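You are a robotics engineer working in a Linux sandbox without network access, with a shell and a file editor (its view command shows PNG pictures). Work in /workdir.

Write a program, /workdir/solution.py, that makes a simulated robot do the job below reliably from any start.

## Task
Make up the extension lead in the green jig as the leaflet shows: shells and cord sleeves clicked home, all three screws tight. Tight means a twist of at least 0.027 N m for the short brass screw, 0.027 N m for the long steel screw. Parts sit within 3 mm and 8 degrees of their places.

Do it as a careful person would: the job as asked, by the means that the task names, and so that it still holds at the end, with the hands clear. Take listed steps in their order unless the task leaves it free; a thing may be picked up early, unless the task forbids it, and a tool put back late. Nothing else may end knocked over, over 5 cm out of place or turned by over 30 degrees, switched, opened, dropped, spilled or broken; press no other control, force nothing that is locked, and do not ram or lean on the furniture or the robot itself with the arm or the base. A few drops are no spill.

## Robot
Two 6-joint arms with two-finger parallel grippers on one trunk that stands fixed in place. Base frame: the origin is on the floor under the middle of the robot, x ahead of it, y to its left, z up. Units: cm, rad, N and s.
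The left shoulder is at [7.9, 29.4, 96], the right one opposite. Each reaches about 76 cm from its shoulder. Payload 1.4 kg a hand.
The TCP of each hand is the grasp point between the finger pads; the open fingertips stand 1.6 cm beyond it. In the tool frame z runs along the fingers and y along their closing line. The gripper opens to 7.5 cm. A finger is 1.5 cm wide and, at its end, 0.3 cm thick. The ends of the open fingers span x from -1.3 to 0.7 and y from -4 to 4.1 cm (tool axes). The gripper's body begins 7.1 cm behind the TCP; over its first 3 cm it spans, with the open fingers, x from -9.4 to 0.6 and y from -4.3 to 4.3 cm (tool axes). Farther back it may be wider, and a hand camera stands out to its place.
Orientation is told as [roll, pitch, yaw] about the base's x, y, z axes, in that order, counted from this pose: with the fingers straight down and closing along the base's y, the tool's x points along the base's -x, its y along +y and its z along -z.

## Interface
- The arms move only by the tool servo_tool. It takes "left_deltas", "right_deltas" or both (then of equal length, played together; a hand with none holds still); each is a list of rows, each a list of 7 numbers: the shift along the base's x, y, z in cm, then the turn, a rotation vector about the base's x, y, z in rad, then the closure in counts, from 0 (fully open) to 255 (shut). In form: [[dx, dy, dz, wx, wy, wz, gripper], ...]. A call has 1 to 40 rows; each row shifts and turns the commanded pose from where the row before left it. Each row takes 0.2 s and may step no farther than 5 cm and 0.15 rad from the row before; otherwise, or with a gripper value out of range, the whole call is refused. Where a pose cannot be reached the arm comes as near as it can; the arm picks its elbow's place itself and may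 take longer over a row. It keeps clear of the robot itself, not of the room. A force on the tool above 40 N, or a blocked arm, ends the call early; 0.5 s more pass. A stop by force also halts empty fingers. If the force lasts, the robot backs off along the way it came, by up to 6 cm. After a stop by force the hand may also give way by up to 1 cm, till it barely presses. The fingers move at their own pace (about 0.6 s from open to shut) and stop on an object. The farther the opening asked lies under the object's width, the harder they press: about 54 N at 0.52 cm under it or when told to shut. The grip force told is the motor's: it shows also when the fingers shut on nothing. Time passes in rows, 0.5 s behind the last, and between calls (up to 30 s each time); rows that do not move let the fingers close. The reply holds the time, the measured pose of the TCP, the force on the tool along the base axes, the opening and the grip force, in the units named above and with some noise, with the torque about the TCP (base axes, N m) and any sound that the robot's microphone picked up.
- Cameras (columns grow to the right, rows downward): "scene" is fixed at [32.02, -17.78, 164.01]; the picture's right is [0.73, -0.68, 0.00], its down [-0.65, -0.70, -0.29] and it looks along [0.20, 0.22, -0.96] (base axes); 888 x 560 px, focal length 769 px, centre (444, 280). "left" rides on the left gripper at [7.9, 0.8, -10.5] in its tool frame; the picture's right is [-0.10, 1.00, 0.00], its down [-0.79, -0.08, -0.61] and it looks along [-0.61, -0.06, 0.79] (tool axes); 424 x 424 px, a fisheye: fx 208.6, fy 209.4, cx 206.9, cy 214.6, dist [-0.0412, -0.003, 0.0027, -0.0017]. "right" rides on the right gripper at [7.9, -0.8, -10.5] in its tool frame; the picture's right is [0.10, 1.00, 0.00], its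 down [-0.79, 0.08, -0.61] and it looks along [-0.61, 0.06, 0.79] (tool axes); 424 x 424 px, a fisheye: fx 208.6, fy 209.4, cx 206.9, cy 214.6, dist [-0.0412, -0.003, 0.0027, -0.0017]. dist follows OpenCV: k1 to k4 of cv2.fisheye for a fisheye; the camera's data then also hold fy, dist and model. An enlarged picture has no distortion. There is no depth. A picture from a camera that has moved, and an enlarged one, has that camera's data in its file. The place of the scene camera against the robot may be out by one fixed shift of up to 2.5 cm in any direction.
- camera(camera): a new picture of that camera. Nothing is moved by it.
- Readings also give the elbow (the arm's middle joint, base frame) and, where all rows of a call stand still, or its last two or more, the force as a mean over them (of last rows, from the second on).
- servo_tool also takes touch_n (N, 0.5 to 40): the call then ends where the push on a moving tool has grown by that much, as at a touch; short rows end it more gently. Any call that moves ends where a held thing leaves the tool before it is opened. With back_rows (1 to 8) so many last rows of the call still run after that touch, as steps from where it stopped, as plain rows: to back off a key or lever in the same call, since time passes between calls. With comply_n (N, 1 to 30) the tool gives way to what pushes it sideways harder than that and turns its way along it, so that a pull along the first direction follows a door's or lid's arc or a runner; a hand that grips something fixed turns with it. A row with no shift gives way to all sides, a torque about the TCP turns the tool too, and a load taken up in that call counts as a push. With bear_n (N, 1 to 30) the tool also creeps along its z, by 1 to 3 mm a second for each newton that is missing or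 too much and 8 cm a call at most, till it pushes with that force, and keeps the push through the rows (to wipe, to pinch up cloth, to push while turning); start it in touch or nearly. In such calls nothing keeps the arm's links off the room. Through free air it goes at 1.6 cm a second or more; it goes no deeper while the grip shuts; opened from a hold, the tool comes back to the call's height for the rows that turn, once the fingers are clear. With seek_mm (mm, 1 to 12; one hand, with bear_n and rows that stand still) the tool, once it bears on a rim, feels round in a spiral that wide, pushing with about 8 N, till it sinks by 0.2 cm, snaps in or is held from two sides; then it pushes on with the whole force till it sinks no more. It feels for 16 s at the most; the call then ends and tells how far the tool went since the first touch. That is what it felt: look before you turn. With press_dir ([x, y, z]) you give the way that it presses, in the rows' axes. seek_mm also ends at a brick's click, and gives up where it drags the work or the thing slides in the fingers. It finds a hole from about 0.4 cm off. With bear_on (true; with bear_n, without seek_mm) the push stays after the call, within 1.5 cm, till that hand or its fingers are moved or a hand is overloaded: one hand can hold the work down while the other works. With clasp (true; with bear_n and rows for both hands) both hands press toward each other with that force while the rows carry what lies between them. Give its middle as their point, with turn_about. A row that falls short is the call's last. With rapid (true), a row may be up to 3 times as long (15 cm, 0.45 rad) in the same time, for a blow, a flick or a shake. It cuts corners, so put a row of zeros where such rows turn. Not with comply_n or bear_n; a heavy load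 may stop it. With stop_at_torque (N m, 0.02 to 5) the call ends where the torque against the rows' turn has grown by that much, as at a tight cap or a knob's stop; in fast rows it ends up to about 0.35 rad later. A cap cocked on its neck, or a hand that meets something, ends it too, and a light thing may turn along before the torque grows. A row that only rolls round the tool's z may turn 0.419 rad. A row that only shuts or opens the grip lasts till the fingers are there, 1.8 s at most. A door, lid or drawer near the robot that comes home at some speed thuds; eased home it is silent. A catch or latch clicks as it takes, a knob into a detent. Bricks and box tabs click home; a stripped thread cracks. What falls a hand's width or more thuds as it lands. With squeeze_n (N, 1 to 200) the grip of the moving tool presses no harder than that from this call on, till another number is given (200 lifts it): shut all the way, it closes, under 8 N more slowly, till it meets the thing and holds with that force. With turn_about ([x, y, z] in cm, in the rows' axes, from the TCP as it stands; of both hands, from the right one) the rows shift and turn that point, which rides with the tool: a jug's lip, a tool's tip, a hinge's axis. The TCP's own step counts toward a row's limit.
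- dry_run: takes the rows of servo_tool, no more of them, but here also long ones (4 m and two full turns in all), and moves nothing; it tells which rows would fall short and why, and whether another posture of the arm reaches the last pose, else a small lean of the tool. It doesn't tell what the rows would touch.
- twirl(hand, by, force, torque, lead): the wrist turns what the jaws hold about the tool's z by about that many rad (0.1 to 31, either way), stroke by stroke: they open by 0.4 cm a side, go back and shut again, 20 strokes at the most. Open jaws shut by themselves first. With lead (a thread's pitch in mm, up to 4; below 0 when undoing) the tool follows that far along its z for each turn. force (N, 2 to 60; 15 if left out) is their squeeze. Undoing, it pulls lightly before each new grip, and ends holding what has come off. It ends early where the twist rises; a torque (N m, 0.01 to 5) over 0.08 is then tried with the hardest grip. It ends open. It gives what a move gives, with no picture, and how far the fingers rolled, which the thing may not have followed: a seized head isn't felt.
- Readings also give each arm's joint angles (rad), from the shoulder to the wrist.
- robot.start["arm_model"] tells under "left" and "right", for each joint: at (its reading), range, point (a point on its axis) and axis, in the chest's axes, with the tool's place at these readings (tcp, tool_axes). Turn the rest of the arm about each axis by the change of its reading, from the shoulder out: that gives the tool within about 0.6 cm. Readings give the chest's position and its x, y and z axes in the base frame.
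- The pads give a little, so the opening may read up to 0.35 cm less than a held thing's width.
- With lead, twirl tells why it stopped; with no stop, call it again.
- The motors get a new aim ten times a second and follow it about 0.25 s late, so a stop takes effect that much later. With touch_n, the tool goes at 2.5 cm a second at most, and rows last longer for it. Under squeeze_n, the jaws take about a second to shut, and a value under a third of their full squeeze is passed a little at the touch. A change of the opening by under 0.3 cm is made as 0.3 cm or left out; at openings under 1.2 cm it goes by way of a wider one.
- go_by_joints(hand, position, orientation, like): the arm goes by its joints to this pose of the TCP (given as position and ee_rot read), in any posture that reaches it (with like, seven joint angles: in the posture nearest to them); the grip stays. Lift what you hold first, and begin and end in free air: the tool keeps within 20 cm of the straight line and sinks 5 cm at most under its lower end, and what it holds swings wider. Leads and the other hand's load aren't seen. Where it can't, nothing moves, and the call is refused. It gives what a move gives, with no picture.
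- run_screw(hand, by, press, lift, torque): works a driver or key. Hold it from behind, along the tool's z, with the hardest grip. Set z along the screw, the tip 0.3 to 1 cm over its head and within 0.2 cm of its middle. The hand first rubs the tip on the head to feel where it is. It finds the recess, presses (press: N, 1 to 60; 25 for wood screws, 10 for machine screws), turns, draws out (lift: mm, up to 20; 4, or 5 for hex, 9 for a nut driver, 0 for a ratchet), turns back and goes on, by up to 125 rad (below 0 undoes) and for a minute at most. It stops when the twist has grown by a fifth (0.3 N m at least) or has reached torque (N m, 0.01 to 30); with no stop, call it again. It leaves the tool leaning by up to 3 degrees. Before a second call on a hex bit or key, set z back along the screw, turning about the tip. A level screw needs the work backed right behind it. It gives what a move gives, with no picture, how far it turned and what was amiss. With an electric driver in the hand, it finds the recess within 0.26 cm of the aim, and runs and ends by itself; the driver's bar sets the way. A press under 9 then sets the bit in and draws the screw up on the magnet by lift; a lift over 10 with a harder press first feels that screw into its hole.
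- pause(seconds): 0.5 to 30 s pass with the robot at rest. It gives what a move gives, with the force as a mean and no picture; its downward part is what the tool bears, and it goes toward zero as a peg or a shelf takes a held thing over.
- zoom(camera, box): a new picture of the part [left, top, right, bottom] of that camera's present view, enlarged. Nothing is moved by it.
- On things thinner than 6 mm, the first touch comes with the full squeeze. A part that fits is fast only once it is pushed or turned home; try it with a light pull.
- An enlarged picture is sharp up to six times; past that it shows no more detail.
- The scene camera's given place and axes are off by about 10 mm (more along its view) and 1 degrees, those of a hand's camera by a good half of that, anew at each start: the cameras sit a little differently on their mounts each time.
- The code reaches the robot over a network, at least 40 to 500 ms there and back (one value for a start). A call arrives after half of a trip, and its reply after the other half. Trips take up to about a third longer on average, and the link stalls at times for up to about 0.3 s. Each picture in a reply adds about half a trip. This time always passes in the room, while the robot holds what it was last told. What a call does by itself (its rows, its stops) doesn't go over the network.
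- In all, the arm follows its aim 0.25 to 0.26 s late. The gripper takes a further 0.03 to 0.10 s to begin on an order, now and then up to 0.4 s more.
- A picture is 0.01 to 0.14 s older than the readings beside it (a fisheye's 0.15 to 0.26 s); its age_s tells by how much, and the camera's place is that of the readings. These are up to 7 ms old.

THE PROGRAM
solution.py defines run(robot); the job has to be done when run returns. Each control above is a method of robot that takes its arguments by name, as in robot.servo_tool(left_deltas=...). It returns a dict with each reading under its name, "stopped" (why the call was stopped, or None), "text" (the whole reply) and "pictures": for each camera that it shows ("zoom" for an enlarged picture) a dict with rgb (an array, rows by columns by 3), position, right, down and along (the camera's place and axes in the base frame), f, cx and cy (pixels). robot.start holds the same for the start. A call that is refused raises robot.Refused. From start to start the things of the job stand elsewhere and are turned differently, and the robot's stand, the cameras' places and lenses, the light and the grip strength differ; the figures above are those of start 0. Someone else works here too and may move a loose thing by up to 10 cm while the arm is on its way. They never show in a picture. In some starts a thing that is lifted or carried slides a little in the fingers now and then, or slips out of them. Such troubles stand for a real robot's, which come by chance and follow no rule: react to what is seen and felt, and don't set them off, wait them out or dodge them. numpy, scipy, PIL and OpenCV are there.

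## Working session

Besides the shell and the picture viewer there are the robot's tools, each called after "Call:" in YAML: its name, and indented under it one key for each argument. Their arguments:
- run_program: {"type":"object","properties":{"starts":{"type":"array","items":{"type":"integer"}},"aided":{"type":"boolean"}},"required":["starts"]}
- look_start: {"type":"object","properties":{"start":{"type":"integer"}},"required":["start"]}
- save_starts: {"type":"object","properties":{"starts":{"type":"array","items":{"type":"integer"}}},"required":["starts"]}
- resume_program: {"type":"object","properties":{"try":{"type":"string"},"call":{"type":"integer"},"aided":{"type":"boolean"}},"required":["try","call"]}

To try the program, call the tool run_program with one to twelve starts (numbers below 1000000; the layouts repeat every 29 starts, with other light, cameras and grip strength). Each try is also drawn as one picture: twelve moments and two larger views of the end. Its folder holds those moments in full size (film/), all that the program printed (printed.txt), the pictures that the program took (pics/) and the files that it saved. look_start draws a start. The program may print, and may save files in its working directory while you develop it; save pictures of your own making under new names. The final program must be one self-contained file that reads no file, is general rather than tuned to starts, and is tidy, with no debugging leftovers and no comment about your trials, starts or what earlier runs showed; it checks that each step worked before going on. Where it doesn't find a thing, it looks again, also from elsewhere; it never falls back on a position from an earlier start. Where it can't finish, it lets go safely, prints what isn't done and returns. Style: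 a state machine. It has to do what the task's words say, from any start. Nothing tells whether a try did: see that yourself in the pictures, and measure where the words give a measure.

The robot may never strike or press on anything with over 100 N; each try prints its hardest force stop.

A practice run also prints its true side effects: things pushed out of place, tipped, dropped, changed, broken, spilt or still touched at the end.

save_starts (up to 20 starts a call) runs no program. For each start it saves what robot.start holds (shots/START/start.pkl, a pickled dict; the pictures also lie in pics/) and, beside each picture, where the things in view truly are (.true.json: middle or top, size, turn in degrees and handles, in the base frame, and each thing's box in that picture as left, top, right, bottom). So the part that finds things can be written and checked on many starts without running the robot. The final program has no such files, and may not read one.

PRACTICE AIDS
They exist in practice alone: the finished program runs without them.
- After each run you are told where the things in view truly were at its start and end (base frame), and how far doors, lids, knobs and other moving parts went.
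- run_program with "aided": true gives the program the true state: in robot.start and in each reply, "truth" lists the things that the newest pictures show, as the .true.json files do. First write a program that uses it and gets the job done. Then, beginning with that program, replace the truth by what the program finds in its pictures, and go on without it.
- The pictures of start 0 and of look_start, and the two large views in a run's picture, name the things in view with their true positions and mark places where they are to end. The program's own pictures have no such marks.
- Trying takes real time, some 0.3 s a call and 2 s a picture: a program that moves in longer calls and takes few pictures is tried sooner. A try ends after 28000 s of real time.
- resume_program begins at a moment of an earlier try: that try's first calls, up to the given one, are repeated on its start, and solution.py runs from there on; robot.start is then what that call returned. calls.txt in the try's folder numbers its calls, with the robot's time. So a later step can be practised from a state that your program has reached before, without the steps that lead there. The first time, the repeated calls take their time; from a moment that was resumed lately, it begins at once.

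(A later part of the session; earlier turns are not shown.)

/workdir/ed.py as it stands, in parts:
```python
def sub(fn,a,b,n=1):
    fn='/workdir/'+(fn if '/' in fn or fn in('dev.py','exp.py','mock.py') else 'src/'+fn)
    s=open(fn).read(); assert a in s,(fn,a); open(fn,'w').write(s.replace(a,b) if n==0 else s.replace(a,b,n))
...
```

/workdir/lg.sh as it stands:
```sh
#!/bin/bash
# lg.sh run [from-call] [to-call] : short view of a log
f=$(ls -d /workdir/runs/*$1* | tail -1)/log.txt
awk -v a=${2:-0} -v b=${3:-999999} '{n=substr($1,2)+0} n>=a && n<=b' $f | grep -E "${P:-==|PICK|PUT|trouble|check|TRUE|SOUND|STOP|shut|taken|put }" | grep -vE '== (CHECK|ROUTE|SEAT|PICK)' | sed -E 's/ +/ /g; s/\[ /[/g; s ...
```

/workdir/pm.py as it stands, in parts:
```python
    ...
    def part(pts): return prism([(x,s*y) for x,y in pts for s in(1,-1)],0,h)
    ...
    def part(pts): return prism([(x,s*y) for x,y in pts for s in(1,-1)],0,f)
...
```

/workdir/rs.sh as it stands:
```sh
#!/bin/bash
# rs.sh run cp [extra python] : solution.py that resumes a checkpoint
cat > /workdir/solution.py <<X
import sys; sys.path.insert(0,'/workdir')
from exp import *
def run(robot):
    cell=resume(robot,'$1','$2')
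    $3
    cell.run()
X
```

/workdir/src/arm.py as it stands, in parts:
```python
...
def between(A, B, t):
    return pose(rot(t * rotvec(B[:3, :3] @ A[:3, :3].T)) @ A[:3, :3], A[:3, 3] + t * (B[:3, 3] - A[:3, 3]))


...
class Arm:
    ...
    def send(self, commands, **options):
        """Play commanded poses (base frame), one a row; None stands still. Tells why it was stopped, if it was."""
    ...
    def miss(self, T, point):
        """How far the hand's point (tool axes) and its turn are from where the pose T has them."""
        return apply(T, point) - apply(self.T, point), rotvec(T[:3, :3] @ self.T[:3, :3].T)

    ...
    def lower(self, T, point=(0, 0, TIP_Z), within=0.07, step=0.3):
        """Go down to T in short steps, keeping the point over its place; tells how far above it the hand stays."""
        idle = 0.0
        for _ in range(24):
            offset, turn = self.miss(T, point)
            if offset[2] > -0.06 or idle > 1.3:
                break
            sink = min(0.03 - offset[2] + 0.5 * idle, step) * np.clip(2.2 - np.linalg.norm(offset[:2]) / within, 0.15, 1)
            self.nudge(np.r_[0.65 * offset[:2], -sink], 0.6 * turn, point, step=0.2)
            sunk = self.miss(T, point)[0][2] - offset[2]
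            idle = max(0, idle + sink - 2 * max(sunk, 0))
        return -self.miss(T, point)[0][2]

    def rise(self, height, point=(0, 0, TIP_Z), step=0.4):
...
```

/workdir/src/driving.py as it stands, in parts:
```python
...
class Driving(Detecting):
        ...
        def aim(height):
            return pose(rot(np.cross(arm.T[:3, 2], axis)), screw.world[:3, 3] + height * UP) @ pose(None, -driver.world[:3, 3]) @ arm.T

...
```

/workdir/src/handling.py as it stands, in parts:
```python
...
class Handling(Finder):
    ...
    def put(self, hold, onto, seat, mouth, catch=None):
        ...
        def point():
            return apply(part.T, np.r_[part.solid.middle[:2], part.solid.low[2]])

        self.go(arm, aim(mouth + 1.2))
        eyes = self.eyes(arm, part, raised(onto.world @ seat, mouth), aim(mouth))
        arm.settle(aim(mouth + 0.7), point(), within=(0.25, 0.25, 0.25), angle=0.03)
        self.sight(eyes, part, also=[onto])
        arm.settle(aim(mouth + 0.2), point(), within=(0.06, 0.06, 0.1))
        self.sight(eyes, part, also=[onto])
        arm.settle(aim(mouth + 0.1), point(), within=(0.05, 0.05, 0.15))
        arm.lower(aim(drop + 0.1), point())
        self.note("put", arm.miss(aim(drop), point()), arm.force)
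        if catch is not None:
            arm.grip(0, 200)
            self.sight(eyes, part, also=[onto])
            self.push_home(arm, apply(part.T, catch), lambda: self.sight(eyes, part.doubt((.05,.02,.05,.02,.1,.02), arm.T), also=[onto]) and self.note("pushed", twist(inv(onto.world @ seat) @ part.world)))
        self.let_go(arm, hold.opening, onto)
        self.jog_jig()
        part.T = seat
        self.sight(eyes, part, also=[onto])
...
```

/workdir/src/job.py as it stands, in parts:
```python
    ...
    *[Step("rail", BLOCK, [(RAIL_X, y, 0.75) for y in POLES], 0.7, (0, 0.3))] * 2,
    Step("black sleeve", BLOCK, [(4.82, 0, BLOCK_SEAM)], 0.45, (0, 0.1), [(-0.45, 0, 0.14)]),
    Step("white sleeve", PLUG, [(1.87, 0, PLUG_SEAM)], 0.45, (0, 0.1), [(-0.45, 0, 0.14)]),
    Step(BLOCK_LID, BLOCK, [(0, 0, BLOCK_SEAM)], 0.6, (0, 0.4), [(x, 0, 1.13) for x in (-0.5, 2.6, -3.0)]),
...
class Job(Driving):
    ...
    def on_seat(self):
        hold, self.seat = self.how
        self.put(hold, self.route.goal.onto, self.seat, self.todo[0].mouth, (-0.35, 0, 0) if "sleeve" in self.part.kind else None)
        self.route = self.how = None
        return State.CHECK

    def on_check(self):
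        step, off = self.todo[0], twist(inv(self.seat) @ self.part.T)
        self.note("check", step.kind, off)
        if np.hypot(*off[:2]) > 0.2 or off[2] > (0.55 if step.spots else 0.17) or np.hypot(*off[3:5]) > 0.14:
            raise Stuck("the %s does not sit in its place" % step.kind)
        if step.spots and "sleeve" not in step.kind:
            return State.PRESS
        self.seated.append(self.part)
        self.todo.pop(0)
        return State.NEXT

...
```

```bash
cd /workdir; cat src/passing.py; cat dev.py; ./lg.sh 049_start0 2>/dev/null | tail -60 | cut -c1-200
```

```text
from handling import *

# ---------------------------------------------------------------- passing a part from hand to hand

STANDOFF = 4.5


class Meeting:
    """The taking hand's grip, the part's pose in the air, the play that each hand opens by, and the cost."""

    def __init__(self, grip, P, play, cost):
        self.grip, self.P, self.play, self.cost = grip, P, play, cost


def drawn_back(T, distance):
    return T @ shift(0, 0, -distance)


class Passing(Handling):
    def rendezvous(self, part, hands):
        """The cost and the pose of the part in the air before the robot, for two hands at given poses on it."""
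        across = unit(hands["right"][:3, 2] - hands["left"][:3, 2])
        frame = np.c_[across, np.linalg.svd([across])[2][1:].T]
        frame[:, 2] *= np.linalg.det(frame)
        middle = (hands["left"][:3, 3] + hands["right"][:3, 3]) / 2
        robot = self.arms["right"].base[:3, 3]
        options = []
        for z, yaw, tilt, spin in product((10, 16), (0, -0.5, 0.5), (0, -0.5, 0.5), np.radians(np.arange(0, 360, 24))):
            R = rz(np.pi + yaw) @ ry(tilt) @ rx(spin) @ frame.T
            P, cost = pose(R, (robot[0], min(-6, robot[1] + 43), z) - R @ middle), 0.0
            for side, T in hands.items():
                T = P @ T
                q = self.arms[side].joints_for(T) if T[2, 2] < 0.1 and cost < np.inf else None
                cost += np.inf if slack(q) < 0.12 else 0.5 * (1 + T[2, 2]) ** 2 + 2 * max(0, 0.45 - slack(q)) + max(0, 1.2 - q[2])
            if cost < np.inf:
                options.append((cost, (cost, P)))

        def judge(item):
            cost, P = item
            things = self.obstacles(part)
            poses = [(self.arms[side], drawn_back(P @ T, back)) for side, T in hands.items() for back in (0, STANDOFF)]
            if any(slack(arm.joints_for(T)) < 0.05 or gap(arm.solids(T, OPEN) + [(P, part.solid)], things, 2) < 2 for arm, T in poses):
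                return None
            links = [arm.links(arm.joints_for(T)) for arm, T in poses[::2]]
            return np.linalg.norm(links[0][:, None] - links[1], axis=2).min() > 11 and (cost, P)

        return cheapest(options, judge)

    def inspect(self, arm):
        """Show the held part to the other hand's camera from the side, to learn how it lies between the fingers."""
        part, other = arm.held, self.other(arm)
        point = (apply(part.T, part.solid.middle) + (0, 0, 1)) / 2
        aim = unit(other.camera.T[:3, :3] @ (0, -0.32, 1))
        level = ry(np.arctan2(-aim[0], aim[2]))
        options = []
        for facing, spin in product((1, -1), np.radians([0, 60, 120, 180, 240, 300])):
            R = rx(facing * 1.3) @ rz(spin) @ level
            T = pose(R, point - (17 + part.solid.radius) * R @ aim - R @ other.camera.T[:3, 3])
            if gap(other.solids(T, OPEN), [Body(*pair) for pair in arm.solids(np.eye(4), loaded=True)], 2.5) >= 2.5:
                options.append((abs(T[2, 2]), T))

        def judge(T):
            cost, P = self.rendezvous(part, {arm.side: inv(part.T), other.side: inv(part.T) @ T})
            return P is not None and (cost, (P @ inv(part.T), T))

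        held, T = cheapest(options, judge)[1]
        other.grip(OPEN)
        self.go(arm, held)
        self.travel(other, other.joints_for(held @ T))
        part.doubt((0.1, 0.01, 0.1, 0.02, 0.15, 0.01), arm.T @ shift(0, 0, TIP_Z - 0.3))
        for turn in (0, 0.6):
            if turn:
                arm.follow([arm.q + (0, 0, 0, 0, 0, -turn * np.sign(arm.q[5]))])
            arm.loosen()
            self.sight([other], part, part.solid.radius + 2.2, point=apply(arm.T, point), search=True)

    def room_between(self, part, holder, held, mover, grip, play, need):
        """The room that a hand has to come to its grip on a part, or leave it, beside the hand that holds it."""
        there = [Body(*pair) for pair in holder.solids(held.T, held.width)]
        room = 0.8
        for back in (0, 1, 2.2, STANDOFF):
            solids = mover.solids(drawn_back(grip.T, back), grip.width + 2 * play)
            room = gap(solids, there, room)
            if room < need or gap(solids[:2], [Body(np.eye(4), part.solid)], 0.2) < 0.15:
                return 0.0
        return room

    def meeting(self, part, giver, give, take, need=0.12):
        """Where the giver, with its grip, can pass the part to the other hand's grip; or None."""
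        taker = self.other(giver)
        if np.linalg.norm(take.T[:3, 2] - give.T[:3, 2]) < 0.6 or np.linalg.norm((take.T - give.T)[:3] @ (0, 0, 1.1, 1)) < 1:
            return None
        rooms = []
        for play in (0.55, 0.35):
            room = self.room_between(part, giver, give, taker, take, play, need)
            rooms.append((room and min(room, self.room_between(part, taker, take, giver, give, play, need)), play))
        room, play = max(rooms, key=lambda r: r[0] + 0.3 * r[1] * (r[0] > 0))
        if room == 0:
            return None
        cost, P = self.rendezvous(part, {giver.side: give.T, taker.side: take.T})
        tips = apply(take.T, box(-0.4, 0.5, -take.width / 2 - play, take.width / 2 + play, 0, 1))
        eye = (give.T @ giver.camera.T)[:3, 3]
        blind = 1 - self.visible(eye, tips, giver.solids(give.T, give.width)[:2])
        return None if P is None else Meeting(take, P, play, 0.4 * cost + 2 * (0.8 - room) + 0.55 - play + 0.6 * blind)

    def hand_over(self, giver, meeting, squeeze=SQUEEZE):
        part, taker, give, take = giver.held, self.other(giver), giver.present_grip(), meeting.grip
        taker.grip(take.width + 2 * meeting.play)
        self.go(giver, meeting.P @ inv(part.T))
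        self.travel(taker, taker.joints_for(drawn_back(part.world @ take.T, STANDOFF)))
        for arm in (giver, taker):
            arm.loosen()
        for back, within in ((STANDOFF, 0.5), (2.0, 0.15), (0.9, 0.08)):
            taker.settle(drawn_back(part.world @ take.T, back), within=within, angle=0.03)
            between_hands = (apply(giver.T, (0, 0, 1)) + apply(taker.T, (0, 0, 1))) / 2
            self.sight([taker, giver], part, 2.6 + back / 2 + 0.3 * part.solid.radius, point=between_hands, search=back == STANDOFF)
        taker.settle(part.world @ take.T, within=0.06, angle=0.025)
        off = twist(inv(part.world @ take.T) @ taker.T)
        taker.grip(0, squeeze)
        self.note("taken", off, taker.width, take.width, taker.grip_force)
        giver.grip(give.width + 2 * meeting.play)
        giver.held = None
        taker.take_over(part, take, off, (0.07, 0.03, 0.07, 0.04, 0.06, 0.015))
        giver.glide(shift(*-STANDOFF * giver.T[:3, 2]), step=0.4)
"""development harness: logging, overlays, checkpoints"""
import os
os.environ['OMP_NUM_THREADS']='1'; os.environ['OPENBLAS_NUM_THREADS']='1'
import sys; sys.path.insert(0,'/workdir'); sys.path.insert(0,'/workdir/src')
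from dbg import *
from job import *
cv2.setNumThreads(1)
HOOK=[None]; DUMP=[True]; LOG=None; N=[0]; ROB=[None]; T0=time.time()
def log(*a):
    global LOG
    if LOG is None: LOG=open('log.txt','w'); os.makedirs('dbg',exist_ok=True)
    print('[%d %.0fs]'%(ROB[0].calls if ROB[0] else 0,ROB[0].t if ROB[0] else 0),*[(np.round(x,3) if isinstance(x,(float,np.floating,np.ndarray)) else x) for x in a],file=LOG,flush=True)
class Proxy:
    def __init__(s,r,calls=0): s.r=r; s.start=r.start; s.calls=calls; s.t=0; s.Refused=r.Refused; s.truth={}; s.see(r.start); ROB[0]=s
    def see(s,r):
        s.t=r.get('time_s',s.t)
        if r.get('truth'): s.last_truth=r['truth']
    def __getattr__(s,k):
        if k.startswith('__') or k in('r','last_truth'): raise AttributeError(k)
        def f(**a):
            r=getattr(s.r,k)(**a); s.calls+=1; s.see(r)
            if r.get('stopped'): log('STOPPED',r['stopped'])
            for l in r['text'].split('\n'):
                if 'sound' in l or 'heard' in l or 'click' in l or 'thud' in l or 'crack' in l: log('SOUND',l[:200])
            return r
        return f
def short(b): return getattr(b,'kind','f' if b.solid in FINGERS.values() else 'hand')
def note(self,what,*a):
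    if len(a)>=2 and isinstance(a[1],Fit):
        arm,fit=a[:2]; N[0]+=1
        seen=list(dict.fromkeys(r[0] for r in fit.tally)); L=fit.lengths
        log(what,'#%d'%N[0],arm.side[0],'/'.join('%.2f'%fit.share(None,v[0]) for v in fit.views),'u2=%.0f'%(fit.u@fit.u),' '.join('%s:%.2f/%d(%.0f)'%(short(b).replace(' shell','').replace(' ','_'),fit.share(b),L(b)[1],fit.evidence(b)) for b in seen if b in fit.free[:2] or short(b) in ('jig','f')),'|',' '.join(short(b)[0]+':'+','.join('%.2f'%v if k<3 else '%.1f'%v for k,v in enumerate(tw(inv(s)@b.T))) for s,b in list(zip(fit.start,fit.free))[:3] if not any(b is v[0].camera for v in fit.views) and np.abs(tw(inv(s)@b.T)).max()>0 or what=='camera'),*a[2:])
        if DUMP[0]:
            fr={}
            def frozen(b):
                if id(b) not in fr: fr[id(b)]=Body(b.world,b.solid); fr[id(b)].kind=short(b)
                return fr[id(b)]
            Pk(open('dbg/%04d.pkl'%N[0],'wb')).dump([(dict(rgb=sh.rgb,f=sh.f,cx=sh.c[0]+.5,cy=sh.c[1]+.5),sh.camera.world,[frozen(b) for b in seen_],[frozen(b) for b in scr if b.solid in SOLIDS.values() or b.solid in FINGERS.values()]) for sh,seen_,scr in fit.views])
        ims=[overlay(sh,seen,scr,label='#%d %s %.2f'%(N[0],what,fit.share())) for sh,seen,scr in fit.views]
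        Image.fromarray(np.hstack(ims)).save('dbg/%04d.jpg'%N[0],quality=92)
    elif what=='state':
        log('==',a[0],self.todo[0].kind if self.todo else '','real %.0f cpu %.0f'%(time.time()-T0,time.process_time()))
        if a[0] in ('NEXT','PRESS','CHECK','FETCH','TIGHTEN','STOW','RECOVER','FIND','PICK','ROUTE'):
            r,h,self.route,self.how=self.route,self.how,None,None; save(self,'%d'%ROB[0].calls,False); self.route,self.how=r,h
        if HOOK[0]: HOOK[0](self)
    elif what=='closeups':
        N[0]+=1; log('closeups #%d'%N[0]); r,h,self.route,self.how=self.route,self.how,None,None; Pk(open('dbg/cu%04d.pkl'%N[0],'wb')).dump(((self,*a),0)); self.route,self.how=r,h
    elif what!='travel': log(what,*a)
Cell.note=note
def snap(cell,point,half=74,name=''):
    """scene camera zoom near a board point, for my own eyes"""
    r=cell.robot; p=r.start['pictures'].get('scene') or getattr(cell,'scene',None) or r.camera(camera='scene')['pictures']['scene']; cell.scene=p
    d=apply(inv(cell.arms['right'].base),point)-p['position']; z=d@p['along']; u,v=p['f']*(d@p['right'])/z+p['cx'],p['f']*(d@p['down'])/z+p['cy']
    h=int(half*.63); u=int(np.clip(u,half,888-half)); v=int(np.clip(v,h,560-h)); N[0]+=1
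    q=r.zoom(camera='scene',box=[u-half,v-h,u+half,v+h]); Image.fromarray(q['pictures']['zoom']['rgb']).save('dbg/%04d.jpg'%N[0],quality=92); log('snap #%d'%N[0],name); return q
def _getstate(s): d=dict(s.__dict__); d.pop('image'); return d
def _setstate(s,d): s.__dict__.update(d); s.image=cv2.GaussianBlur(s.rgb.astype(np.float32),(0,0),0.7)
Shot.__getstate__=_getstate; Shot.__setstate__=_setstate
class Pk(pickle.Pickler):
    def persistent_id(s,o):
        if isinstance(o,Proxy): return 'robot'
        if isinstance(o,Solid):
            for k,v in SOLIDS.items():
                if v is o: return 'S:'+k
            for k,v in FINGERS.items():
                if v is o: return 'F:%d'%k
def save(obj,name,say=True):
    say and log('CHECKPOINT',name); Pk(open('cp_%s.pkl'%name,'wb')).dump((obj,ROB[0].calls))
def undump(fn):
    class U(pickle.Unpickler):
        def persistent_load(s,i): return SOLIDS[i[2:]] if i[0]=='S' else FINGERS[int(i[2:])]
    return [(Shot(p,Body(T)),seen,scr) for p,T,seen,scr in U(open(fn,'rb')).load()]
def load(robot,fn):
    px=Proxy(robot)
    class U(pickle.Unpickler):
        def persistent_load(s,i): return px if i=='robot' else SOLIDS[i[2:]] if i[0]=='S' else FINGERS[int(i[2:])]
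    obj,px.calls=U(open(fn,'rb')).load(); return obj

TR=None
_send=Arm.send
def send(self,commands,**o):
    global TR
    if TR is None: TR=open('trace.txt','w')
    pt=(0,0,TIP_Z); c0,r0=apply(self.base@self.command,pt),apply(self.base@self.read,pt); q0=self.q; R0=self.read; C0=self.command
    res=_send(self,commands,**o)
    c1,r1=apply(self.base@self.command,pt),apply(self.base@self.read,pt); f=lambda v,n=2:' '.join('%*.*f'%(n+4,n,x) for x in v)
    qc=inverse(self.side,self.command); qc=self.q if qc is None else qc
    print('%d %s n%-2d cmd %s | got %s | lag %s | F %s | qlag %s | at %s w%.2f'%(ROB[0].calls,self.side[0],len(commands),f(c1-c0),f(r1-r0),f(c1-r1),f(self.force,1),f(np.degrees(qc-self.q)),f(apply(self.T,pt)),self.width),o or '',res or '',file=TR,flush=True)
    return res
Arm.send=send
[624] PICK right tilt=[12. 0.] x=[-1. 0.] open=1.98 cost=0.04 gT=[0.75 0. 1.49] w=0.88 drop=0.00 [14.8 -2.6 1.05 0. 0. 0. ]
[640] shut [0.025 0.013 0.03 0.001 0.003 0.002] 0.85 0.88 17.0
[644] PUT right tilt=[12. -1.] x=[-1. 0.] open=1.32 cost=0.77 gT=[0.75 0. 1.49] w=0.88 drop=0.10 [4.82 0. 0.9 0. 0. 0. ]
[665] put (array([0.004, 0.044, -0.017]), array([-0.002, 0.003, 0.002])) [0.882 -1.42 0.474]
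[684] SOUND heard: snap
[691] TRUE [4.9 -2.8 2.4 -1. 0. ] est [4.9 -2.73 2.4 ]
[691] check black sleeve [0.2 0.013 -0.043 -0.027 -0.014 0.007]
[691] trouble the black sleeve does not sit in its place
[691] == RECOVER black sleeve real 463 cpu 24
[691] == FINISH black sleeve real 463 cpu 24
```

```bash
cd /workdir; cat lg.sh; sed -n '/^\[66[5-9]/,$p' runs/049_start0/log.txt | cut -c1-230; awk '$1>=664' runs/049_start0/trace.txt | cut -c1-220
```

```text
#!/bin/bash
# lg.sh run [from-call] [to-call] : short view of a log
f=$(ls -d /workdir/runs/*$1* | tail -1)/log.txt
awk -v a=${2:-0} -v b=${3:-999999} '{n=substr($1,2)+0} n>=a && n<=b' $f | grep -E "${P:-==|PICK|PUT|trouble|check|TRUE|SOUND|STOP|shut|taken|put }" | grep -vE '== (CHECK|ROUTE|SEAT|PICK)' | sed -E 's/ +/ /g; s/\[ /[/g; s/ [0-9]+s\]/]/' | cut -c1-${W:-150}
[665 1318s] put (array([ 0.004,  0.044, -0.017]), array([-0.002,  0.003,  0.002])) [ 0.882 -1.42   0.474]
[668 1318s] look #6 r 0.54/0.54 u2=31 jig:0.52/2168(68) cream_lower:0.56/3612(90) black_sleeve:0.47/1218(42) f:0.83/181(26) f:0.72/439(38) | b:0.00,-0.00,-0.00,0.1,0.1,0.0 c:-0.00,-0.00,-0.00,-0.0,0.0,-0.0 h:0.01,-0.03,-0.00,-0.0,
[669 1322s] press 6 [ 0.044 -0.527  5.36 ] [ 4.728 -2.564  2.391]
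[671 1322s] look #7 r 0.54/0.50 u2=22 jig:0.61/2133(89) cream_lower:0.45/3533(57) black_sleeve:0.45/1188(37) f:0.85/180(26) f:0.67/445(35) | b:-0.00,-0.01,-0.01,0.1,-0.2,0.0 c:-0.00,-0.00,0.00,-0.0,0.0,-0.0 h:0.01,-0.00,0.02,-0.0,
[671 1322s] pushed [ 0.17  -0.005  0.002  0.003 -0.006  0.002]
[672 1326s] press 10 [ 0.474 -1.032  9.982] [ 4.598 -2.605  2.324]
[674 1326s] look #8 r 0.55/0.50 u2=21 jig:0.61/2210(90) cream_lower:0.46/3590(62) black_sleeve:0.44/1198(34) f:0.84/175(25) f:0.67/433(34) | b:0.00,-0.01,0.01,0.0,-0.1,-0.2 c:-0.00,-0.00,0.00,0.0,0.0,-0.0 h:-0.02,-0.01,0.00,0.0,-0
[674 1326s] pushed [ 0.173 -0.009 -0.039  0.005 -0.006 -0.001]
[675 1330s] press 14 [ 0.324 -0.647 13.101] [ 4.539 -2.677  2.348]
[677 1330s] look #9 r 0.55/0.51 u2=20 jig:0.61/2205(90) cream_lower:0.46/3591(62) black_sleeve:0.44/1203(35) f:0.86/175(26) f:0.68/433(34) | b:0.00,0.00,0.00,0.5,0.1,0.1 c:-0.00,-0.00,0.00,-0.0,0.0,-0.0 h:-0.01,-0.00,0.00,0.0,-0.0
[677 1330s] pushed [ 0.173 -0.006 -0.044  0.012 -0.002  0.   ]
[678 1334s] press 17 [ 0.04  -1.174 15.487] [ 4.594 -2.604  2.335]
[680 1334s] look #10 r 0.56/0.51 u2=13 jig:0.61/2208(91) cream_lower:0.48/3577(67) black_sleeve:0.45/1199(36) f:0.86/175(26) f:0.67/433(34) | b:-0.00,-0.00,-0.00,0.2,0.1,0.0 c:-0.00,-0.00,-0.00,0.0,0.0,-0.0 h:-0.01,-0.00,0.00,0.0,
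[680 1334s] pushed [ 0.172 -0.004 -0.044  0.011 -0.003  0.002]
[681 1338s] press 20 [ 0.008 -1.669 18.956] [ 4.645 -2.597  2.31 ]
[683 1338s] look #11 r 0.55/0.52 u2=17 jig:0.61/2205(90) cream_lower:0.48/3588(66) black_sleeve:0.44/1258(36) f:0.86/174(26) f:0.67/433(34) | b:-0.00,-0.01,0.01,0.2,0.3,0.0 c:-0.00,0.00,0.00,-0.0,0.0,-0.0 h:-0.00,-0.00,0.00,0.0,-0
[683 1338s] pushed [ 0.171 -0.001 -0.044  0.014  0.004  0.004]
[684 1342s] SOUND heard: snap
[684 1342s] press 22.5 [-0.738 -0.122 20.188] [ 4.812 -2.688  1.75 ]
[686 1342s] look #12 r 0.42/0.42 u2=48 jig:0.64/2182(98) cream_lower:0.27/3682(6) black_sleeve:0.36/717(12) f:0.73/163(20) f:0.69/401(34) | b:0.03,0.01,0.04,0.4,4.8,0.3 c:0.00,-0.00,0.00,-0.0,-0.0,-0.0 h:0.01,0.01,0.01,0.0,0.0,0.0
[686 1342s] pushed [ 0.404 -0.005 -0.569  0.019  0.071  0.001]
[691 1352s] look #13 r 0.58/0.56 u2=64 jig:0.60/2375(90) cream_lower:0.59/3734(100) black_sleeve:0.41/1492(35) f:0.64/103(11) f:0.74/336(34) | b:0.20,0.01,-0.04,-1.6,-0.8,0.4 c:0.00,0.00,0.00,-0.0,-0.0,0.0 h:0.00,-0.00,0.01,0.0,0.
[691 1352s] seat black sleeve [ 0.2    0.013 -0.043 -0.027 -0.014  0.007]
[691 1352s] == CHECK black sleeve real 463 cpu 24
[691 1352s] TRUE [ 4.9 -2.8  2.4 -1.   0. ] est [ 4.9  -2.73  2.4 ]
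[691 1352s] check black sleeve [ 0.2    0.013 -0.043 -0.027 -0.014  0.007]
[691 1352s] trouble the black sleeve does not sit in its place
[691 1352s] == RECOVER black sleeve real 463 cpu 24
[691 1352s] == FINISH black sleeve real 463 cpu 24
664 r n2  cmd   0.10  -0.01  -0.04 | got   0.13  -0.02  -0.07 | lag  -0.05   0.16   0.26 | F  -0.3   0.2   0.3 | qlag  -0.13  -0.59   0.70  -0.91   0.38   0.05 | at   5.31  -2.50   2.55 w0.85  
665 r n3  cmd   0.01  -0.00  -0.20 | got   0.03  -0.04  -0.25 | lag  -0.06   0.20   0.31 | F   0.9  -1.4   0.5 | qlag  -0.21  -0.37   0.22  -0.48   0.62   0.18 | at   5.33  -2.54   2.30 w0.85  
666 r n2  cmd   0.00   0.00   0.00 | got  -0.00  -0.00   0.01 | lag  -0.06   0.20   0.30 | F   0.1  -0.0   0.8 | qlag  -0.21  -0.36   0.22  -0.49   0.62   0.18 | at   5.33  -2.54   2.31 w0.85  
669 r n6  cmd   1.13  -1.48  -2.38 | got   0.09  -0.02  -0.18 | lag   0.87  -1.24  -1.87 | F   0.0  -0.5   5.4 | qlag  -0.09   1.38   1.38   0.07  -1.63   0.02 | at   5.55  -2.56   2.13 w0.85  
672 r n6  cmd   0.75  -1.03  -1.48 | got  -0.08  -0.07  -0.12 | lag   1.66  -2.19  -3.19 | F   0.5  -1.0  10.0 | qlag  -0.14   2.60   1.85   0.76  -3.32   0.01 | at   5.42  -2.59   2.06 w0.85  
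675 r n6  cmd   0.78  -1.08  -1.41 | got  -0.13  -0.14  -0.05 | lag   2.51  -3.10  -4.55 | F   0.3  -0.6  13.1 | qlag  -0.19   3.78   2.67   0.78  -5.18   0.03 | at   5.36  -2.67   2.08 w0.85  
678 r n6  cmd   0.60  -0.79  -1.01 | got  -0.08  -0.04  -0.02 | lag   3.03  -3.89  -5.48 | F   0.0  -1.2  15.5 | qlag  -0.11   4.57   3.37   0.87  -6.46  -0.05 | at   5.41  -2.59   2.07 w0.85  
681 r n6  cmd   0.59  -0.81  -0.98 | got  -0.03  -0.04  -0.06 | lag   3.58  -4.68  -6.38 | F   0.0  -1.7  19.0 | qlag  -0.04   5.49   3.83   1.13  -7.74  -0.07 | at   5.46  -2.59   2.04 w0.85  
684 r n6  cmd   0.51  -0.70  -0.78 | got   0.14  -0.09  -0.52 | lag   3.89  -5.30  -6.62 | F  -0.7  -0.1  20.2 | qlag  -0.15   5.78   4.20   1.57  -7.96   0.02 | at   5.63  -2.68   1.50 w0.85  
687 r n7  cmd  -4.36   5.87   8.06 | got  -0.31   0.43   0.59 | lag  -0.21   0.17   0.89 | F  -0.2   4.6  -1.2 | qlag  -0.23  -0.97   0.10   0.22   1.18  -0.10 | at   5.41  -2.19   2.09 w0.85  
688 r n2  cmd   0.00   0.00   0.00 | got   0.06   0.05  -0.03 | lag  -0.27   0.12   0.92 | F  -0.0   0.3  -1.0 | qlag  -0.11  -0.99   0.01   0.40   1.08  -0.03 | at   5.47  -2.15   2.05 w1.23  
689 r n8  cmd  -0.00  -0.00   2.60 | got  -0.02   0.16   2.75 | lag  -0.25  -0.05   0.76 | F  -0.5   3.5  -0.5 | qlag  -0.15  -0.73  -0.07   0.62   1.24   0.01 | at   5.46  -2.03   4.68 w1.35  
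```

```bash
cd /workdir; tail -22 runs/048_start0/log.txt | cut -c1-230; ls runs/048_start0/dbg | tail -5; cat show.py; ls start0/pics shots/0 shots/0/pics; ls pics | head -50
```

```text
[626 1262s] spotter 1.458
[630 1266s] look #41 r 0.60/0.62 u2=11 black_sleeve:0.58/1526(69) f:0.80/123(18) f:0.80/327(38) | b:-0.02,-0.01,-0.04,1.0,-0.1,0.2 h:-0.04,0.12,0.02,-0.2,-0.0,0.2 h:0.13,-0.09,0.02,0.2,0.1,-0.1
[636 1272s] look #42 r 0.58/0.62 u2=9 black_sleeve:0.57/1458(65) f:0.79/166(22) f:0.83/390(44) | b:-0.00,0.01,-0.00,0.3,0.1,0.1 h:0.00,-0.00,-0.01,-0.0,-0.0,-0.0 h:0.14,-0.05,0.01,0.1,0.1,-0.1
[642 1281s] shut [ 0.007  0.078  0.026 -0.002 -0.    -0.   ] 0.85 0.88 16.9
[646 1285s] look #43 r 0.60/0.56 u2=14 black_sleeve:0.54/1425(61) f:0.92/162(27) f:0.80/408(42) | b:-0.12,0.00,0.07,-0.8,-2.5,-0.3 h:0.01,0.00,0.02,0.0,0.0,-0.0 h:0.06,-0.04,-0.02,0.1,0.1,0.3
[646 1285s] == ROUTE black sleeve real 741 cpu 163
[646 1285s] step SEAT 0.054 False
[646 1285s] == SEAT black sleeve real 741 cpu 163
[646 1285s] PUT right tilt=[15. -1.] x=[-1. -0.] open=1.98 cost=0.05 gT=[ 1.62 -0.01  1.32] w=0.88 drop=0.00 [4.82 0.   0.9  0.   0.   0.  ]
[648 1295s] spotter 1.443
[652 1302s] look #44 r 0.59/0.58 u2=16 jig:0.68/2078(106) cream_lower:0.56/3459(91) black_sleeve:0.50/1387(51) f:0.56/163(13) f:0.79/385(41) | b:0.00,0.00,0.00,-0.0,0.1,0.0 c:0.00,0.00,-0.00,-0.0,0.0,-0.0 h:-0.09,0.09,0.02,-0.1,-0
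[656 1306s] look #45 r 0.60/0.58 u2=5 jig:0.68/2099(106) cream_lower:0.57/3638(93) black_sleeve:0.50/1377(50) f:0.59/156(14) f:0.80/401(42) | b:-0.00,-0.00,0.00,0.1,0.1,-0.0 c:0.00,0.00,-0.00,-0.0,0.0,-0.0 h:-0.01,0.00,0.01,0.0,-0
[671 1325s] put (array([ 0.085, -0.066, -0.142]), array([-0.003, -0.003,  0.002])) [ 0.451 -1.507  4.37 ]
[675 1328s] look #46 r 0.46/0.53 u2=32 jig:0.57/2350(81) cream_lower:0.58/3663(97) black_sleeve:0.16/1399(-18) f:0.69/157(17) f:0.79/362(39) | b:0.06,0.03,0.08,2.7,1.4,-1.7 c:-0.00,-0.00,0.00,0.0,0.0,-0.0 h:0.02,-0.01,0.02,-0.0,-0
[675 1328s] look #47 r 0.53/0.54 u2=50 jig:0.58/2322(84) cream_lower:0.59/3781(101) black_sleeve:0.45/1376(39) f:0.66/194(19) f:0.78/362(38) | b:0.81,-0.64,-0.09,0.2,10.0,4.3 c:-0.00,-0.00,0.00,0.0,0.0,-0.0 h:0.02,-0.01,0.02,0.0,-
[675 1328s] seat black sleeve [ 0.812 -0.641 -0.094  0.004  0.175  0.076]
[675 1328s] == CHECK black sleeve real 792 cpu 172
[675 1328s] TRUE [ 5.5 -3.2  2.4  5.  14. ] est [ 5.49 -3.21  2.4 ]
[675 1328s] check black sleeve [ 0.812 -0.641 -0.094  0.004  0.175  0.076]
[675 1328s] trouble the black sleeve does not sit in its place
[675 1328s] == RECOVER black sleeve real 792 cpu 172
[675 1328s] == FINISH black sleeve real 792 cpu 172
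0045.pkl
0046.jpg
0046.pkl
0047.jpg
0047.pkl
import sys,glob
from dbg import *
run=sys.argv[1]; run=sorted(glob.glob('/workdir/runs/*'))[-1] if run=='-' else glob.glob('/workdir/runs/*'+run+'*')[-1]
cols=int(sys.argv[2]); ims=[]
for a in sys.argv[3:]:
    for n in (range(int(a.split('-')[0]),int(a.split('-')[1])+1) if '-' in a else [int(a)]):
        im=np.array(Image.open(run+'/dbg/%04d.jpg'%n))
        if im.shape[0]==424: ims+=[im[:,k:k+424] for k in range(0,im.shape[1],424)]
        else: ims.append(cv2.resize(im[:,164:724],(424,424),interpolation=cv2.INTER_AREA))
grid(ims,cols,'/workdir/pics/a.png')
shots/0:
pics
start.pkl

shots/0/pics:
000_left.json
000_left.png
000_left.true.json
000_right.json
000_right.png
000_right.true.json
000_scene.json
000_scene.png
000_scene.true.json

start0/pics:
000_left.json
000_left.png
000_right.json
000_right.png
000_scene.json
000_scene.png
a.png
b.png
c.png
m0.png
m1.png
```

```bash
cd /workdir; python3 show.py 048_start0 2 45 47; cp pics/a.png pics/b.png; python3 show.py 049_start0 2 11 12; awk '$1>=655' runs/048_start0/trace.txt | cut -c1-200 | tail -12
```

```text
662 r n2  cmd   0.09  -0.17  -0.03 | got   0.01  -0.02   0.03 | lag   0.02  -0.69  -0.40 | F   0.3   0.1   2.6 | qlag   0.08   0.22   0.54   0.66   0.19  -0.25 | at   5.97  -2.26   2.60 w0.85  
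663 r n2  cmd   0.07  -0.16  -0.03 | got  -0.07  -0.20  -0.03 | lag   0.17  -0.65  -0.40 | F   0.7  -3.8   2.5 | qlag  -0.12   0.20   0.62   0.55   0.24  -0.05 | at   5.88  -2.47   2.57 w0.85  
664 r n2  cmd   0.13  -0.03  -0.04 | got   0.10   0.04   0.00 | lag   0.20  -0.72  -0.45 | F  -0.4   1.2   3.6 | qlag  -0.07   0.07   0.91   0.42   0.02  -0.12 | at   5.97  -2.43   2.57 w0.85  
665 r n2  cmd   0.07  -0.05  -0.04 | got   0.05   0.01  -0.01 | lag   0.23  -0.78  -0.48 | F  -0.4   2.1   2.2 | qlag  -0.04   0.16   0.74   0.72  -0.12  -0.01 | at   6.02  -2.42   2.56 w0.85  
666 r n2  cmd   0.05  -0.06  -0.12 | got  -0.03  -0.02  -0.05 | lag   0.30  -0.83  -0.55 | F  -0.7   1.2   3.0 | qlag  -0.07   0.25   0.69   0.85  -0.27   0.08 | at   5.99  -2.44   2.51 w0.85  
667 r n2  cmd   0.06  -0.05  -0.08 | got   0.05  -0.00   0.00 | lag   0.32  -0.88  -0.63 | F   0.1   0.9   1.9 | qlag  -0.02   0.36   0.64   0.94  -0.41   0.09 | at   6.03  -2.44   2.51 w0.85  
668 r n3  cmd   0.04  -0.05  -0.23 | got  -0.03  -0.01  -0.05 | lag   0.38  -0.92  -0.81 | F   0.9   1.4   1.9 | qlag  -0.04   0.68   0.40   1.14  -0.54   0.20 | at   6.00  -2.44   2.46 w0.85  
669 r n2  cmd   0.06  -0.04  -0.16 | got   0.01  -0.01  -0.04 | lag   0.43  -0.95  -0.93 | F  -0.2  -0.5   3.1 | qlag  -0.07   0.85   0.36   1.14  -0.57   0.21 | at   6.01  -2.46   2.41 w0.85  
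670 r n3  cmd   0.05  -0.04  -0.23 | got   0.01   0.02  -0.04 | lag   0.47  -1.01  -1.13 | F  -0.0   0.9   4.4 | qlag  -0.04   1.09   0.31   1.19  -0.77   0.09 | at   6.02  -2.44   2.38 w0.85  
671 r n2  cmd   0.05  -0.05  -0.19 | got  -0.01  -0.01  -0.02 | lag   0.53  -1.05  -1.30 | F   0.5  -1.5   4.4 | qlag  -0.08   1.30   0.32   1.09  -0.79   0.27 | at   6.01  -2.45   2.35 w0.85  
672 r n2  cmd   0.00   0.00   0.00 | got   0.22  -0.45  -0.75 | lag   0.31  -0.60  -0.54 | F   0.4  -0.9   3.0 | qlag  -0.05   0.24   0.71   0.31  -0.46  -0.08 | at   6.22  -2.91   1.59 w1.95  
673 r n8  cmd   0.00   0.08   2.60 | got   0.26  -0.85   1.24 | lag   0.05   0.32   0.82 | F   0.0  -0.5  -0.7 | qlag  -0.09  -1.00  -0.15   0.30  -0.15  -0.02 | at   6.45  -3.71   2.82 w1.95  
```

View /workdir/pics/b.png

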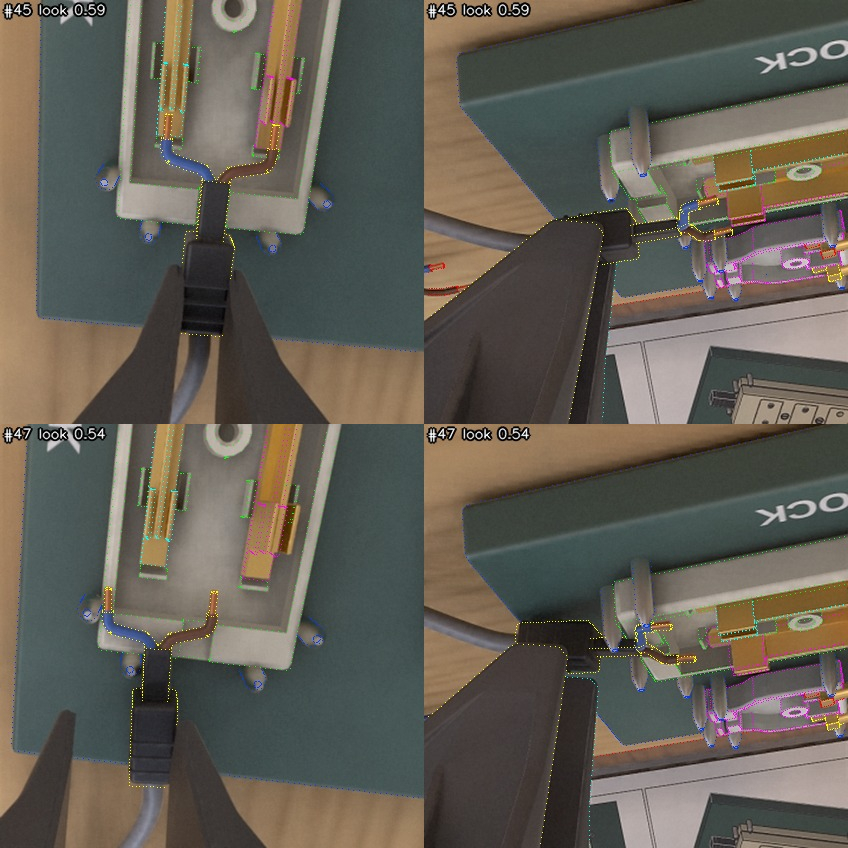

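View /workdir/pics/a.png

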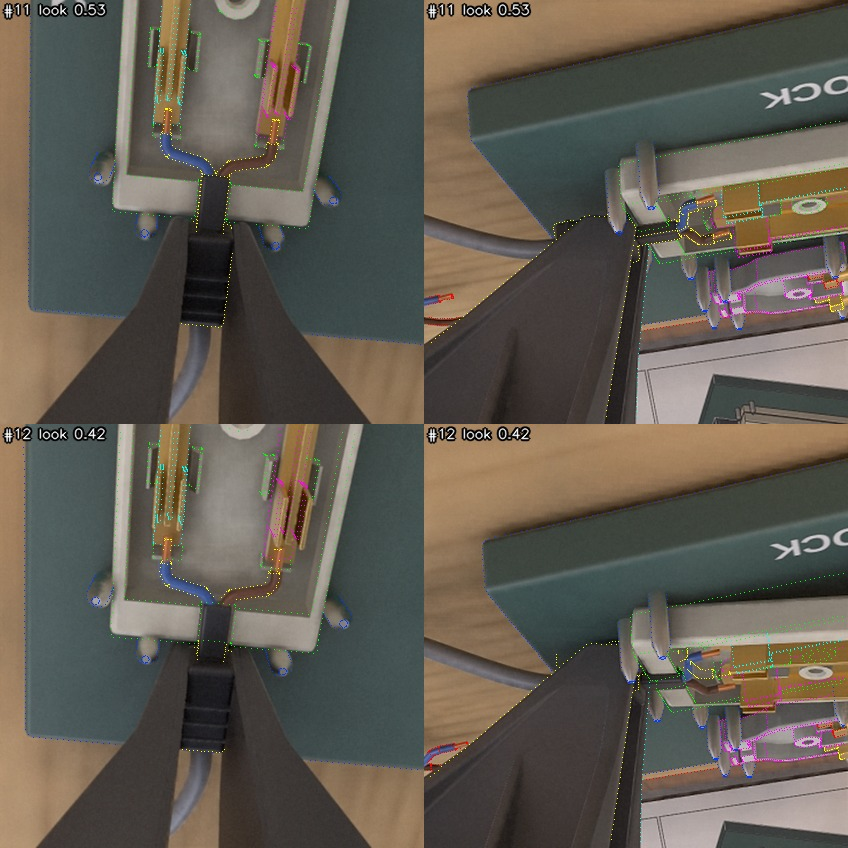

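```bash
cd /workdir; cat ed.py; cat > /tmp/e1.py <<'E'
import sys; sys.path.insert(0,'/workdir')
from ed import *
sub('arm','''        """Go down to T in short steps, keeping the point over its place; tells how far above it the hand stays."""
        idle = 0.0
''','''        """Go down to T in short steps, keeping the point over its place; tells the last command at which it sank freely."""
        idle, free = 0.0, self.command
''')
sub('arm','''            idle = max(0, idle + sink - 2 * max(sunk, 0))
        return -self.miss(T, point)[0][2]
''','''            idle, free = max(0, idle + sink - 2 * max(sunk, 0)), self.command if sunk > 0.45 * sink else free
        return free

    def ease(self, command):
        """Take the load off the hand by going back to an earlier command."""
        if command is not self.command:
            self.send([between(self.command, command, t) for t in (0.5, 1)] + [None])
''')
sub('handling','''        arm.lower(aim(drop + 0.1), point())
''','''        arm.ease(arm.lower(aim(drop + 0.1), point()))
''')
sub('job','(4.82, 0, BLOCK_SEAM)','(5.02, 0, 0.86)')
sub('job','(1.87, 0, PLUG_SEAM)','(2.07, 0, 0.66)')
sub('job',''', (-0.35, 0, 0) if "sleeve" in self.part.kind else None)''',')')
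sub('job','''np.hypot(*off[3:5]) > 0.14''','''np.hypot(*off[3:5]) > (0.4 if "sleeve" in step.kind else 0.14)''')
sub('job','''if step.spots and "sleeve" not in step.kind:''','if step.spots:')
sub('job','(-0.45, 0, 0.14)])','(-0.65, 0, 0.14)])') if 0 else None
E
python3 /tmp/e1.py; sed -i 's/(-0.45, 0, 0.14)/(-0.7, 0, 0.14)/g' src/job.py; grep -n "sleeve" src/job.py; ./rs.sh 048_start0 624 "cell.todo=LEAFLET[6:8]"; cat solution.py
```

```text
def sub(fn,a,b,n=1):
    fn='/workdir/'+(fn if '/' in fn or fn in('dev.py','exp.py','mock.py') else 'src/'+fn)
    s=open(fn).read(); assert a in s,(fn,a); open(fn,'w').write(s.replace(a,b) if n==0 else s.replace(a,b,n))
def cut(fn,a,b,new):
    """replace from a up to (not including) b; b=None: to the end"""
    fn='/workdir/src/'+fn; s=open(fn).read(); i=s.index(a); j=len(s) if b is None else s.index(b,i+1); open(fn,'w').write(s[:i]+new+s[j:])
15:    Step("black sleeve", BLOCK, [(4.82, 0, BLOCK_SEAM)], 0.45, (0, 0.1), [(-0.7, 0, 0.14)]),
16:    Step("white sleeve", PLUG, [(1.87, 0, PLUG_SEAM)], 0.45, (0, 0.1), [(-0.7, 0, 0.14)]),
123:        self.put(hold, self.route.goal.onto, self.seat, self.todo[0].mouth, (-0.35, 0, 0) if "sleeve" in self.part.kind else None)
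132:        if step.spots and "sleeve" not in step.kind:
import sys; sys.path.insert(0,'/workdir')
from exp import *
def run(robot):
    cell=resume(robot,'048_start0','624')
    cell.todo=LEAFLET[6:8]
    cell.run()Traceback (most recent call last):
  File "/tmp/e1.py", line 3, in <module>
    sub('arm','''        """Go down to T in short steps, keeping the point over its place; tells how far above it the hand stays."""
    ~~~^^^^^^^^^^^^^^^^^^^^^^^^^^^^^^^^^^^^^^^^^^^^^^^^^^^^^^^^^^^^^^^^^^^^^^^^^^^^^^^^^^^^^^^^^^^^^^^^^^^^^^^^^^^^^^^^^^^^^^^^^^^^^
            idle = 0.0
            ^^^^^^^^^^
    ''','''        """Go down to T in short steps, keeping the point over its place; tells the last command at which it sank freely."""
    ^^^^^^^^^^^^^^^^^^^^^^^^^^^^^^^^^^^^^^^^^^^^^^^^^^^^^^^^^^^^^^^^^^^^^^^^^^^^^^^^^^^^^^^^^^^^^^^^^^^^^^^^^^^^^^^^^^^^^^^^^^^^^^^^^^^
            idle, free = 0.0, self.command
            ^^^^^^^^^^^^^^^^^^^^^^^^^^^^^^
    ''')
    ^^^^
  File "/workdir/ed.py", line 3, in sub
    s=open(fn).read(); assert a in s,(fn,a); open(fn,'w').write(s.replace(a,b) if n==0 else s.replace(a,b,n))
      ~~~~^^^^
FileNotFoundError: [Errno 2] No such file or directory: '/workdir/src/arm'
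```

```bash
cd /workdir; cat > ed.py <<'E'
def path(fn):
    fn=fn if fn.endswith('.py') else fn+'.py'
    return '/workdir/'+(fn if '/' in fn or fn in('dev.py','exp.py','mock.py') else 'src/'+fn)
def sub(fn,a,b,n=1):
    fn=path(fn); s=open(fn).read(); assert a in s,(fn,a); open(fn,'w').write(s.replace(a,b) if n==0 else s.replace(a,b,n))
def cut(fn,a,b,new):
    """replace from a up to (not including) b; b=None: to the end"""
    fn=path(fn); s=open(fn).read(); i=s.index(a); j=len(s) if b is None else s.index(b,i+1); open(fn,'w').write(s[:i]+new+s[j:])
E
python3 /tmp/e1.py; grep -n "sleeve" src/job.py
```

```text
15:    Step("black sleeve", BLOCK, [(5.02, 0, 0.86)], 0.45, (0, 0.1), [(-0.7, 0, 0.14)]),
16:    Step("white sleeve", PLUG, [(2.07, 0, 0.66)], 0.45, (0, 0.1), [(-0.7, 0, 0.14)]),
130:        if np.hypot(*off[:2]) > 0.2 or off[2] > (0.55 if step.spots else 0.17) or np.hypot(*off[3:5]) > (0.4 if "sleeve" in step.kind else 0.14):
```

Call:
resume_program:
  try: "048_start0"
  call: 624
  aided: true

```text
start 0: the program ran to its end; ended at 1506 s after 148 calls; force stops 0; side effects: none; picture: runs/050_start0/film.png
truly, at the start (base frame, cm): brass prong middle [51.5, 6.3, 73.3], turned 98.0 degrees; brass contact rail middle [49.3, 27.2, 72.2], turned 156.0 degrees; brass prong middle [46.6, 7.3, 73.3], turned 139.0 degrees; brass contact rail middle [48.4, 12.8, 73.5], turned 2.0 degrees; white lower shell middle [60.8, 4.5, 74.0], turned -90.0 degrees; cream lower shell middle [61.0, 13.5, 74.0], turned -90.0 degrees; white upper shell middle [54.6, 4.5, 74.0], turned -90.0 degrees; cream upper shell middle [54.3, 13.5, 73.6], turned -90.0 degrees; white cord sleeve middle [57.0, -21.1, 74.0], turned -90.0 degrees; black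 cord sleeve middle [51.2, -21.6, 74.0], turned -90.0 degrees; long steel screw middle [55.1, 21.5, 73.2], turned 63.0 degrees; long steel screw middle [42.3, 21.3, 72.2], turned 157.0 degrees; yellow flat screwdriver middle [60.1, 21.8, 79.7], turned -90.0 degrees; green jig middle [53.8, -7.0, 74.4], turned -90.0 degrees; lead work board middle [53.8, -10.0, 74.6], turned -90.0 degrees; short grey cord middle [53.8, -34.6, 73.3]
truly, at the end (base frame, cm): brass prong middle [55.9, -7.1, 75.1], turned -91.0 degrees; brass contact rail middle [51.9, -6.6, 75.3], turned -91.0 degrees; brass prong middle [57.7, -7.1, 75.1], turned -90.0 degrees; brass contact rail middle [50.0, -6.6, 75.3], turned -90.0 degrees; white lower shell middle [56.8, -9.3, 74.9], turned -90.0 degrees; cream lower shell middle [51.0, -7.1, 75.0], turned -90.0 degrees; white upper shell middle [54.5, 4.4, 74.0], turned -91.0 degrees; cream upper shell middle [54.3, 13.4, 73.6], turned -91.0 degrees; white cord sleeve middle [56.8, -10.6, 75.3], turned -92.0 degrees; black cord sleeve middle [51.0, -11.9, 75.4], turned -86.0 degrees; short brass screw middle [53.1, 20.6, 73.2], turned -69.0 degrees; long steel screw middle [55.2, 21.3, 73.2], turned -9.0 degrees; long steel screw middle [42.3, 21.3, 72.2], turned 157.0 degrees; green jig middle [53.6, -7.1, 74.4], turned -90.0 degrees; lead work board middle [53.5, -10.1, 74.6], turned -91.0 degrees; short grey cord middle [53.3, -24.9, 73.6]
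```

```bash
cd /workdir; P='==|PICK|PUT|trouble|check|TRUE|SOUND|STOP|shut|taken|put |press|seat' ./lg.sh 050_start0; ls runs/050_start0/dbg | tail -1
```

```text
[624] PICK right tilt=[12. 0.] x=[-1. 0.] open=1.98 cost=0.04 gT=[0.75 0. 1.49] w=0.88 drop=0.00 [14.8 -2.6 1.05 0. 0. 0. ]
[640] shut [-0.004 0.067 -0.005 -0.004 0. -0.002] 0.85 0.88 16.5
[644] PUT right tilt=[14. -1.] x=[-1. -0.] open=1.32 cost=1.01 gT=[0.89 -0.01 1.27] w=0.88 drop=0.10 [5.02 0. 0.86 0. 0. 0. ]
[666] put (array([0.032, 0.034, -0.085]), array([-0.002, -0. , -0.001])) [0.89 -1.397 -0.525]
[670] seat black sleeve [-0.061 0.036 0.21 0.053 0.048 0.046]
[670] TRUE [4.8 -2.5 2.7 3. 6. ] est [4.83 -2.53 2.62]
[670] check black sleeve [-0.061 0.036 0.21 0.053 0.048 0.046]
[670] == PRESS black sleeve real 61 cpu 13
[689] press 6 [0.464 -0.544 6.413] [4.354 -2.612 2.496]
[690] press 10 [0.469 -0.334 12.43 ] [4.44 -2.625 2.417]
[691] press 14 [1.081 -0.673 15.558] [4.335 -2.72 2.306]
[692] press 17 [0.916 -1.066 18.328] [4.381 -2.799 2.259]
[693] SOUND heard: snap
[693] press 20 [-0.131 -0.608 19.731] [4.353 -2.843 2.086]
[697] == NEXT white sleeve real 89 cpu 15
[697] TRUE [4.8 -2.5 2.4 5. 0. ] est [4.84 -2.42 2.39]
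[697] PICK right tilt=[-34. 0.] x=[0.8 0. ] open=1.98 cost=0.28 gT=[1.37 0. 1.46] w=0.88 drop=0.00 [14.8 3.2 1.05 0. 0. 0. ]
[719] shut [0.058 0.063 0.183 -0.005 0.001 0.001] 0.97 0.88 20.1
[723] PUT right tilt=[-34. 0.] x=[0.8 0. ] open=1.98 cost=0.61 gT=[1.37 0. 1.46] w=0.88 drop=0.10 [2.07 0. 0.66 0. 0. 0. ]
[738] put (array([0.055, 0.001, -0.14 ]), array([0.005, -0.001, 0. ])) [0.897 -0.502 -0.305]
[742] seat white sleeve [-0.049 -0.028 0.275 -0.048 0.055 -0.01 ]
[742] TRUE [3.6 3.3 2.5 -1. 5. ] est [3.56 3.2 2.55]
[742] check white sleeve [-0.049 -0.028 0.275 -0.048 0.055 -0.01 ]
[742] == PRESS white sleeve real 157 cpu 31
[762] press 6 [0.768 -1.758 9.287] [3.568 3.071 2.369]
[763] press 10 [0.001 1.149 12.701] [3.574 3.049 2.275]
[764] press 14 [0.104 1.379 16.869] [3.511 2.965 2.191]
[765] press 17 [0.607 -1.17 18.722] [3.496 2.874 2.122]
[766] press 20 [0.839 -1.945 21.787] [3.499 2.819 2.03 ]
[767] press 22.5 [1.144 -2.93 23.976] [3.574 2.723 1.877]
[768] SOUND heard: snap
[768] press 25 [1.064 -2.137 26.425] [3.582 2.628 1.633]
[772] == NEXT real 202 cpu 35
[772] TRUE [3.5 3.3 2.3 -2. 0. ] est [3.52 3.07 2.4 ]
[772] == FETCH real 202 cpu 35
[772] == FINISH real 202 cpu 35
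0018.pkl
```

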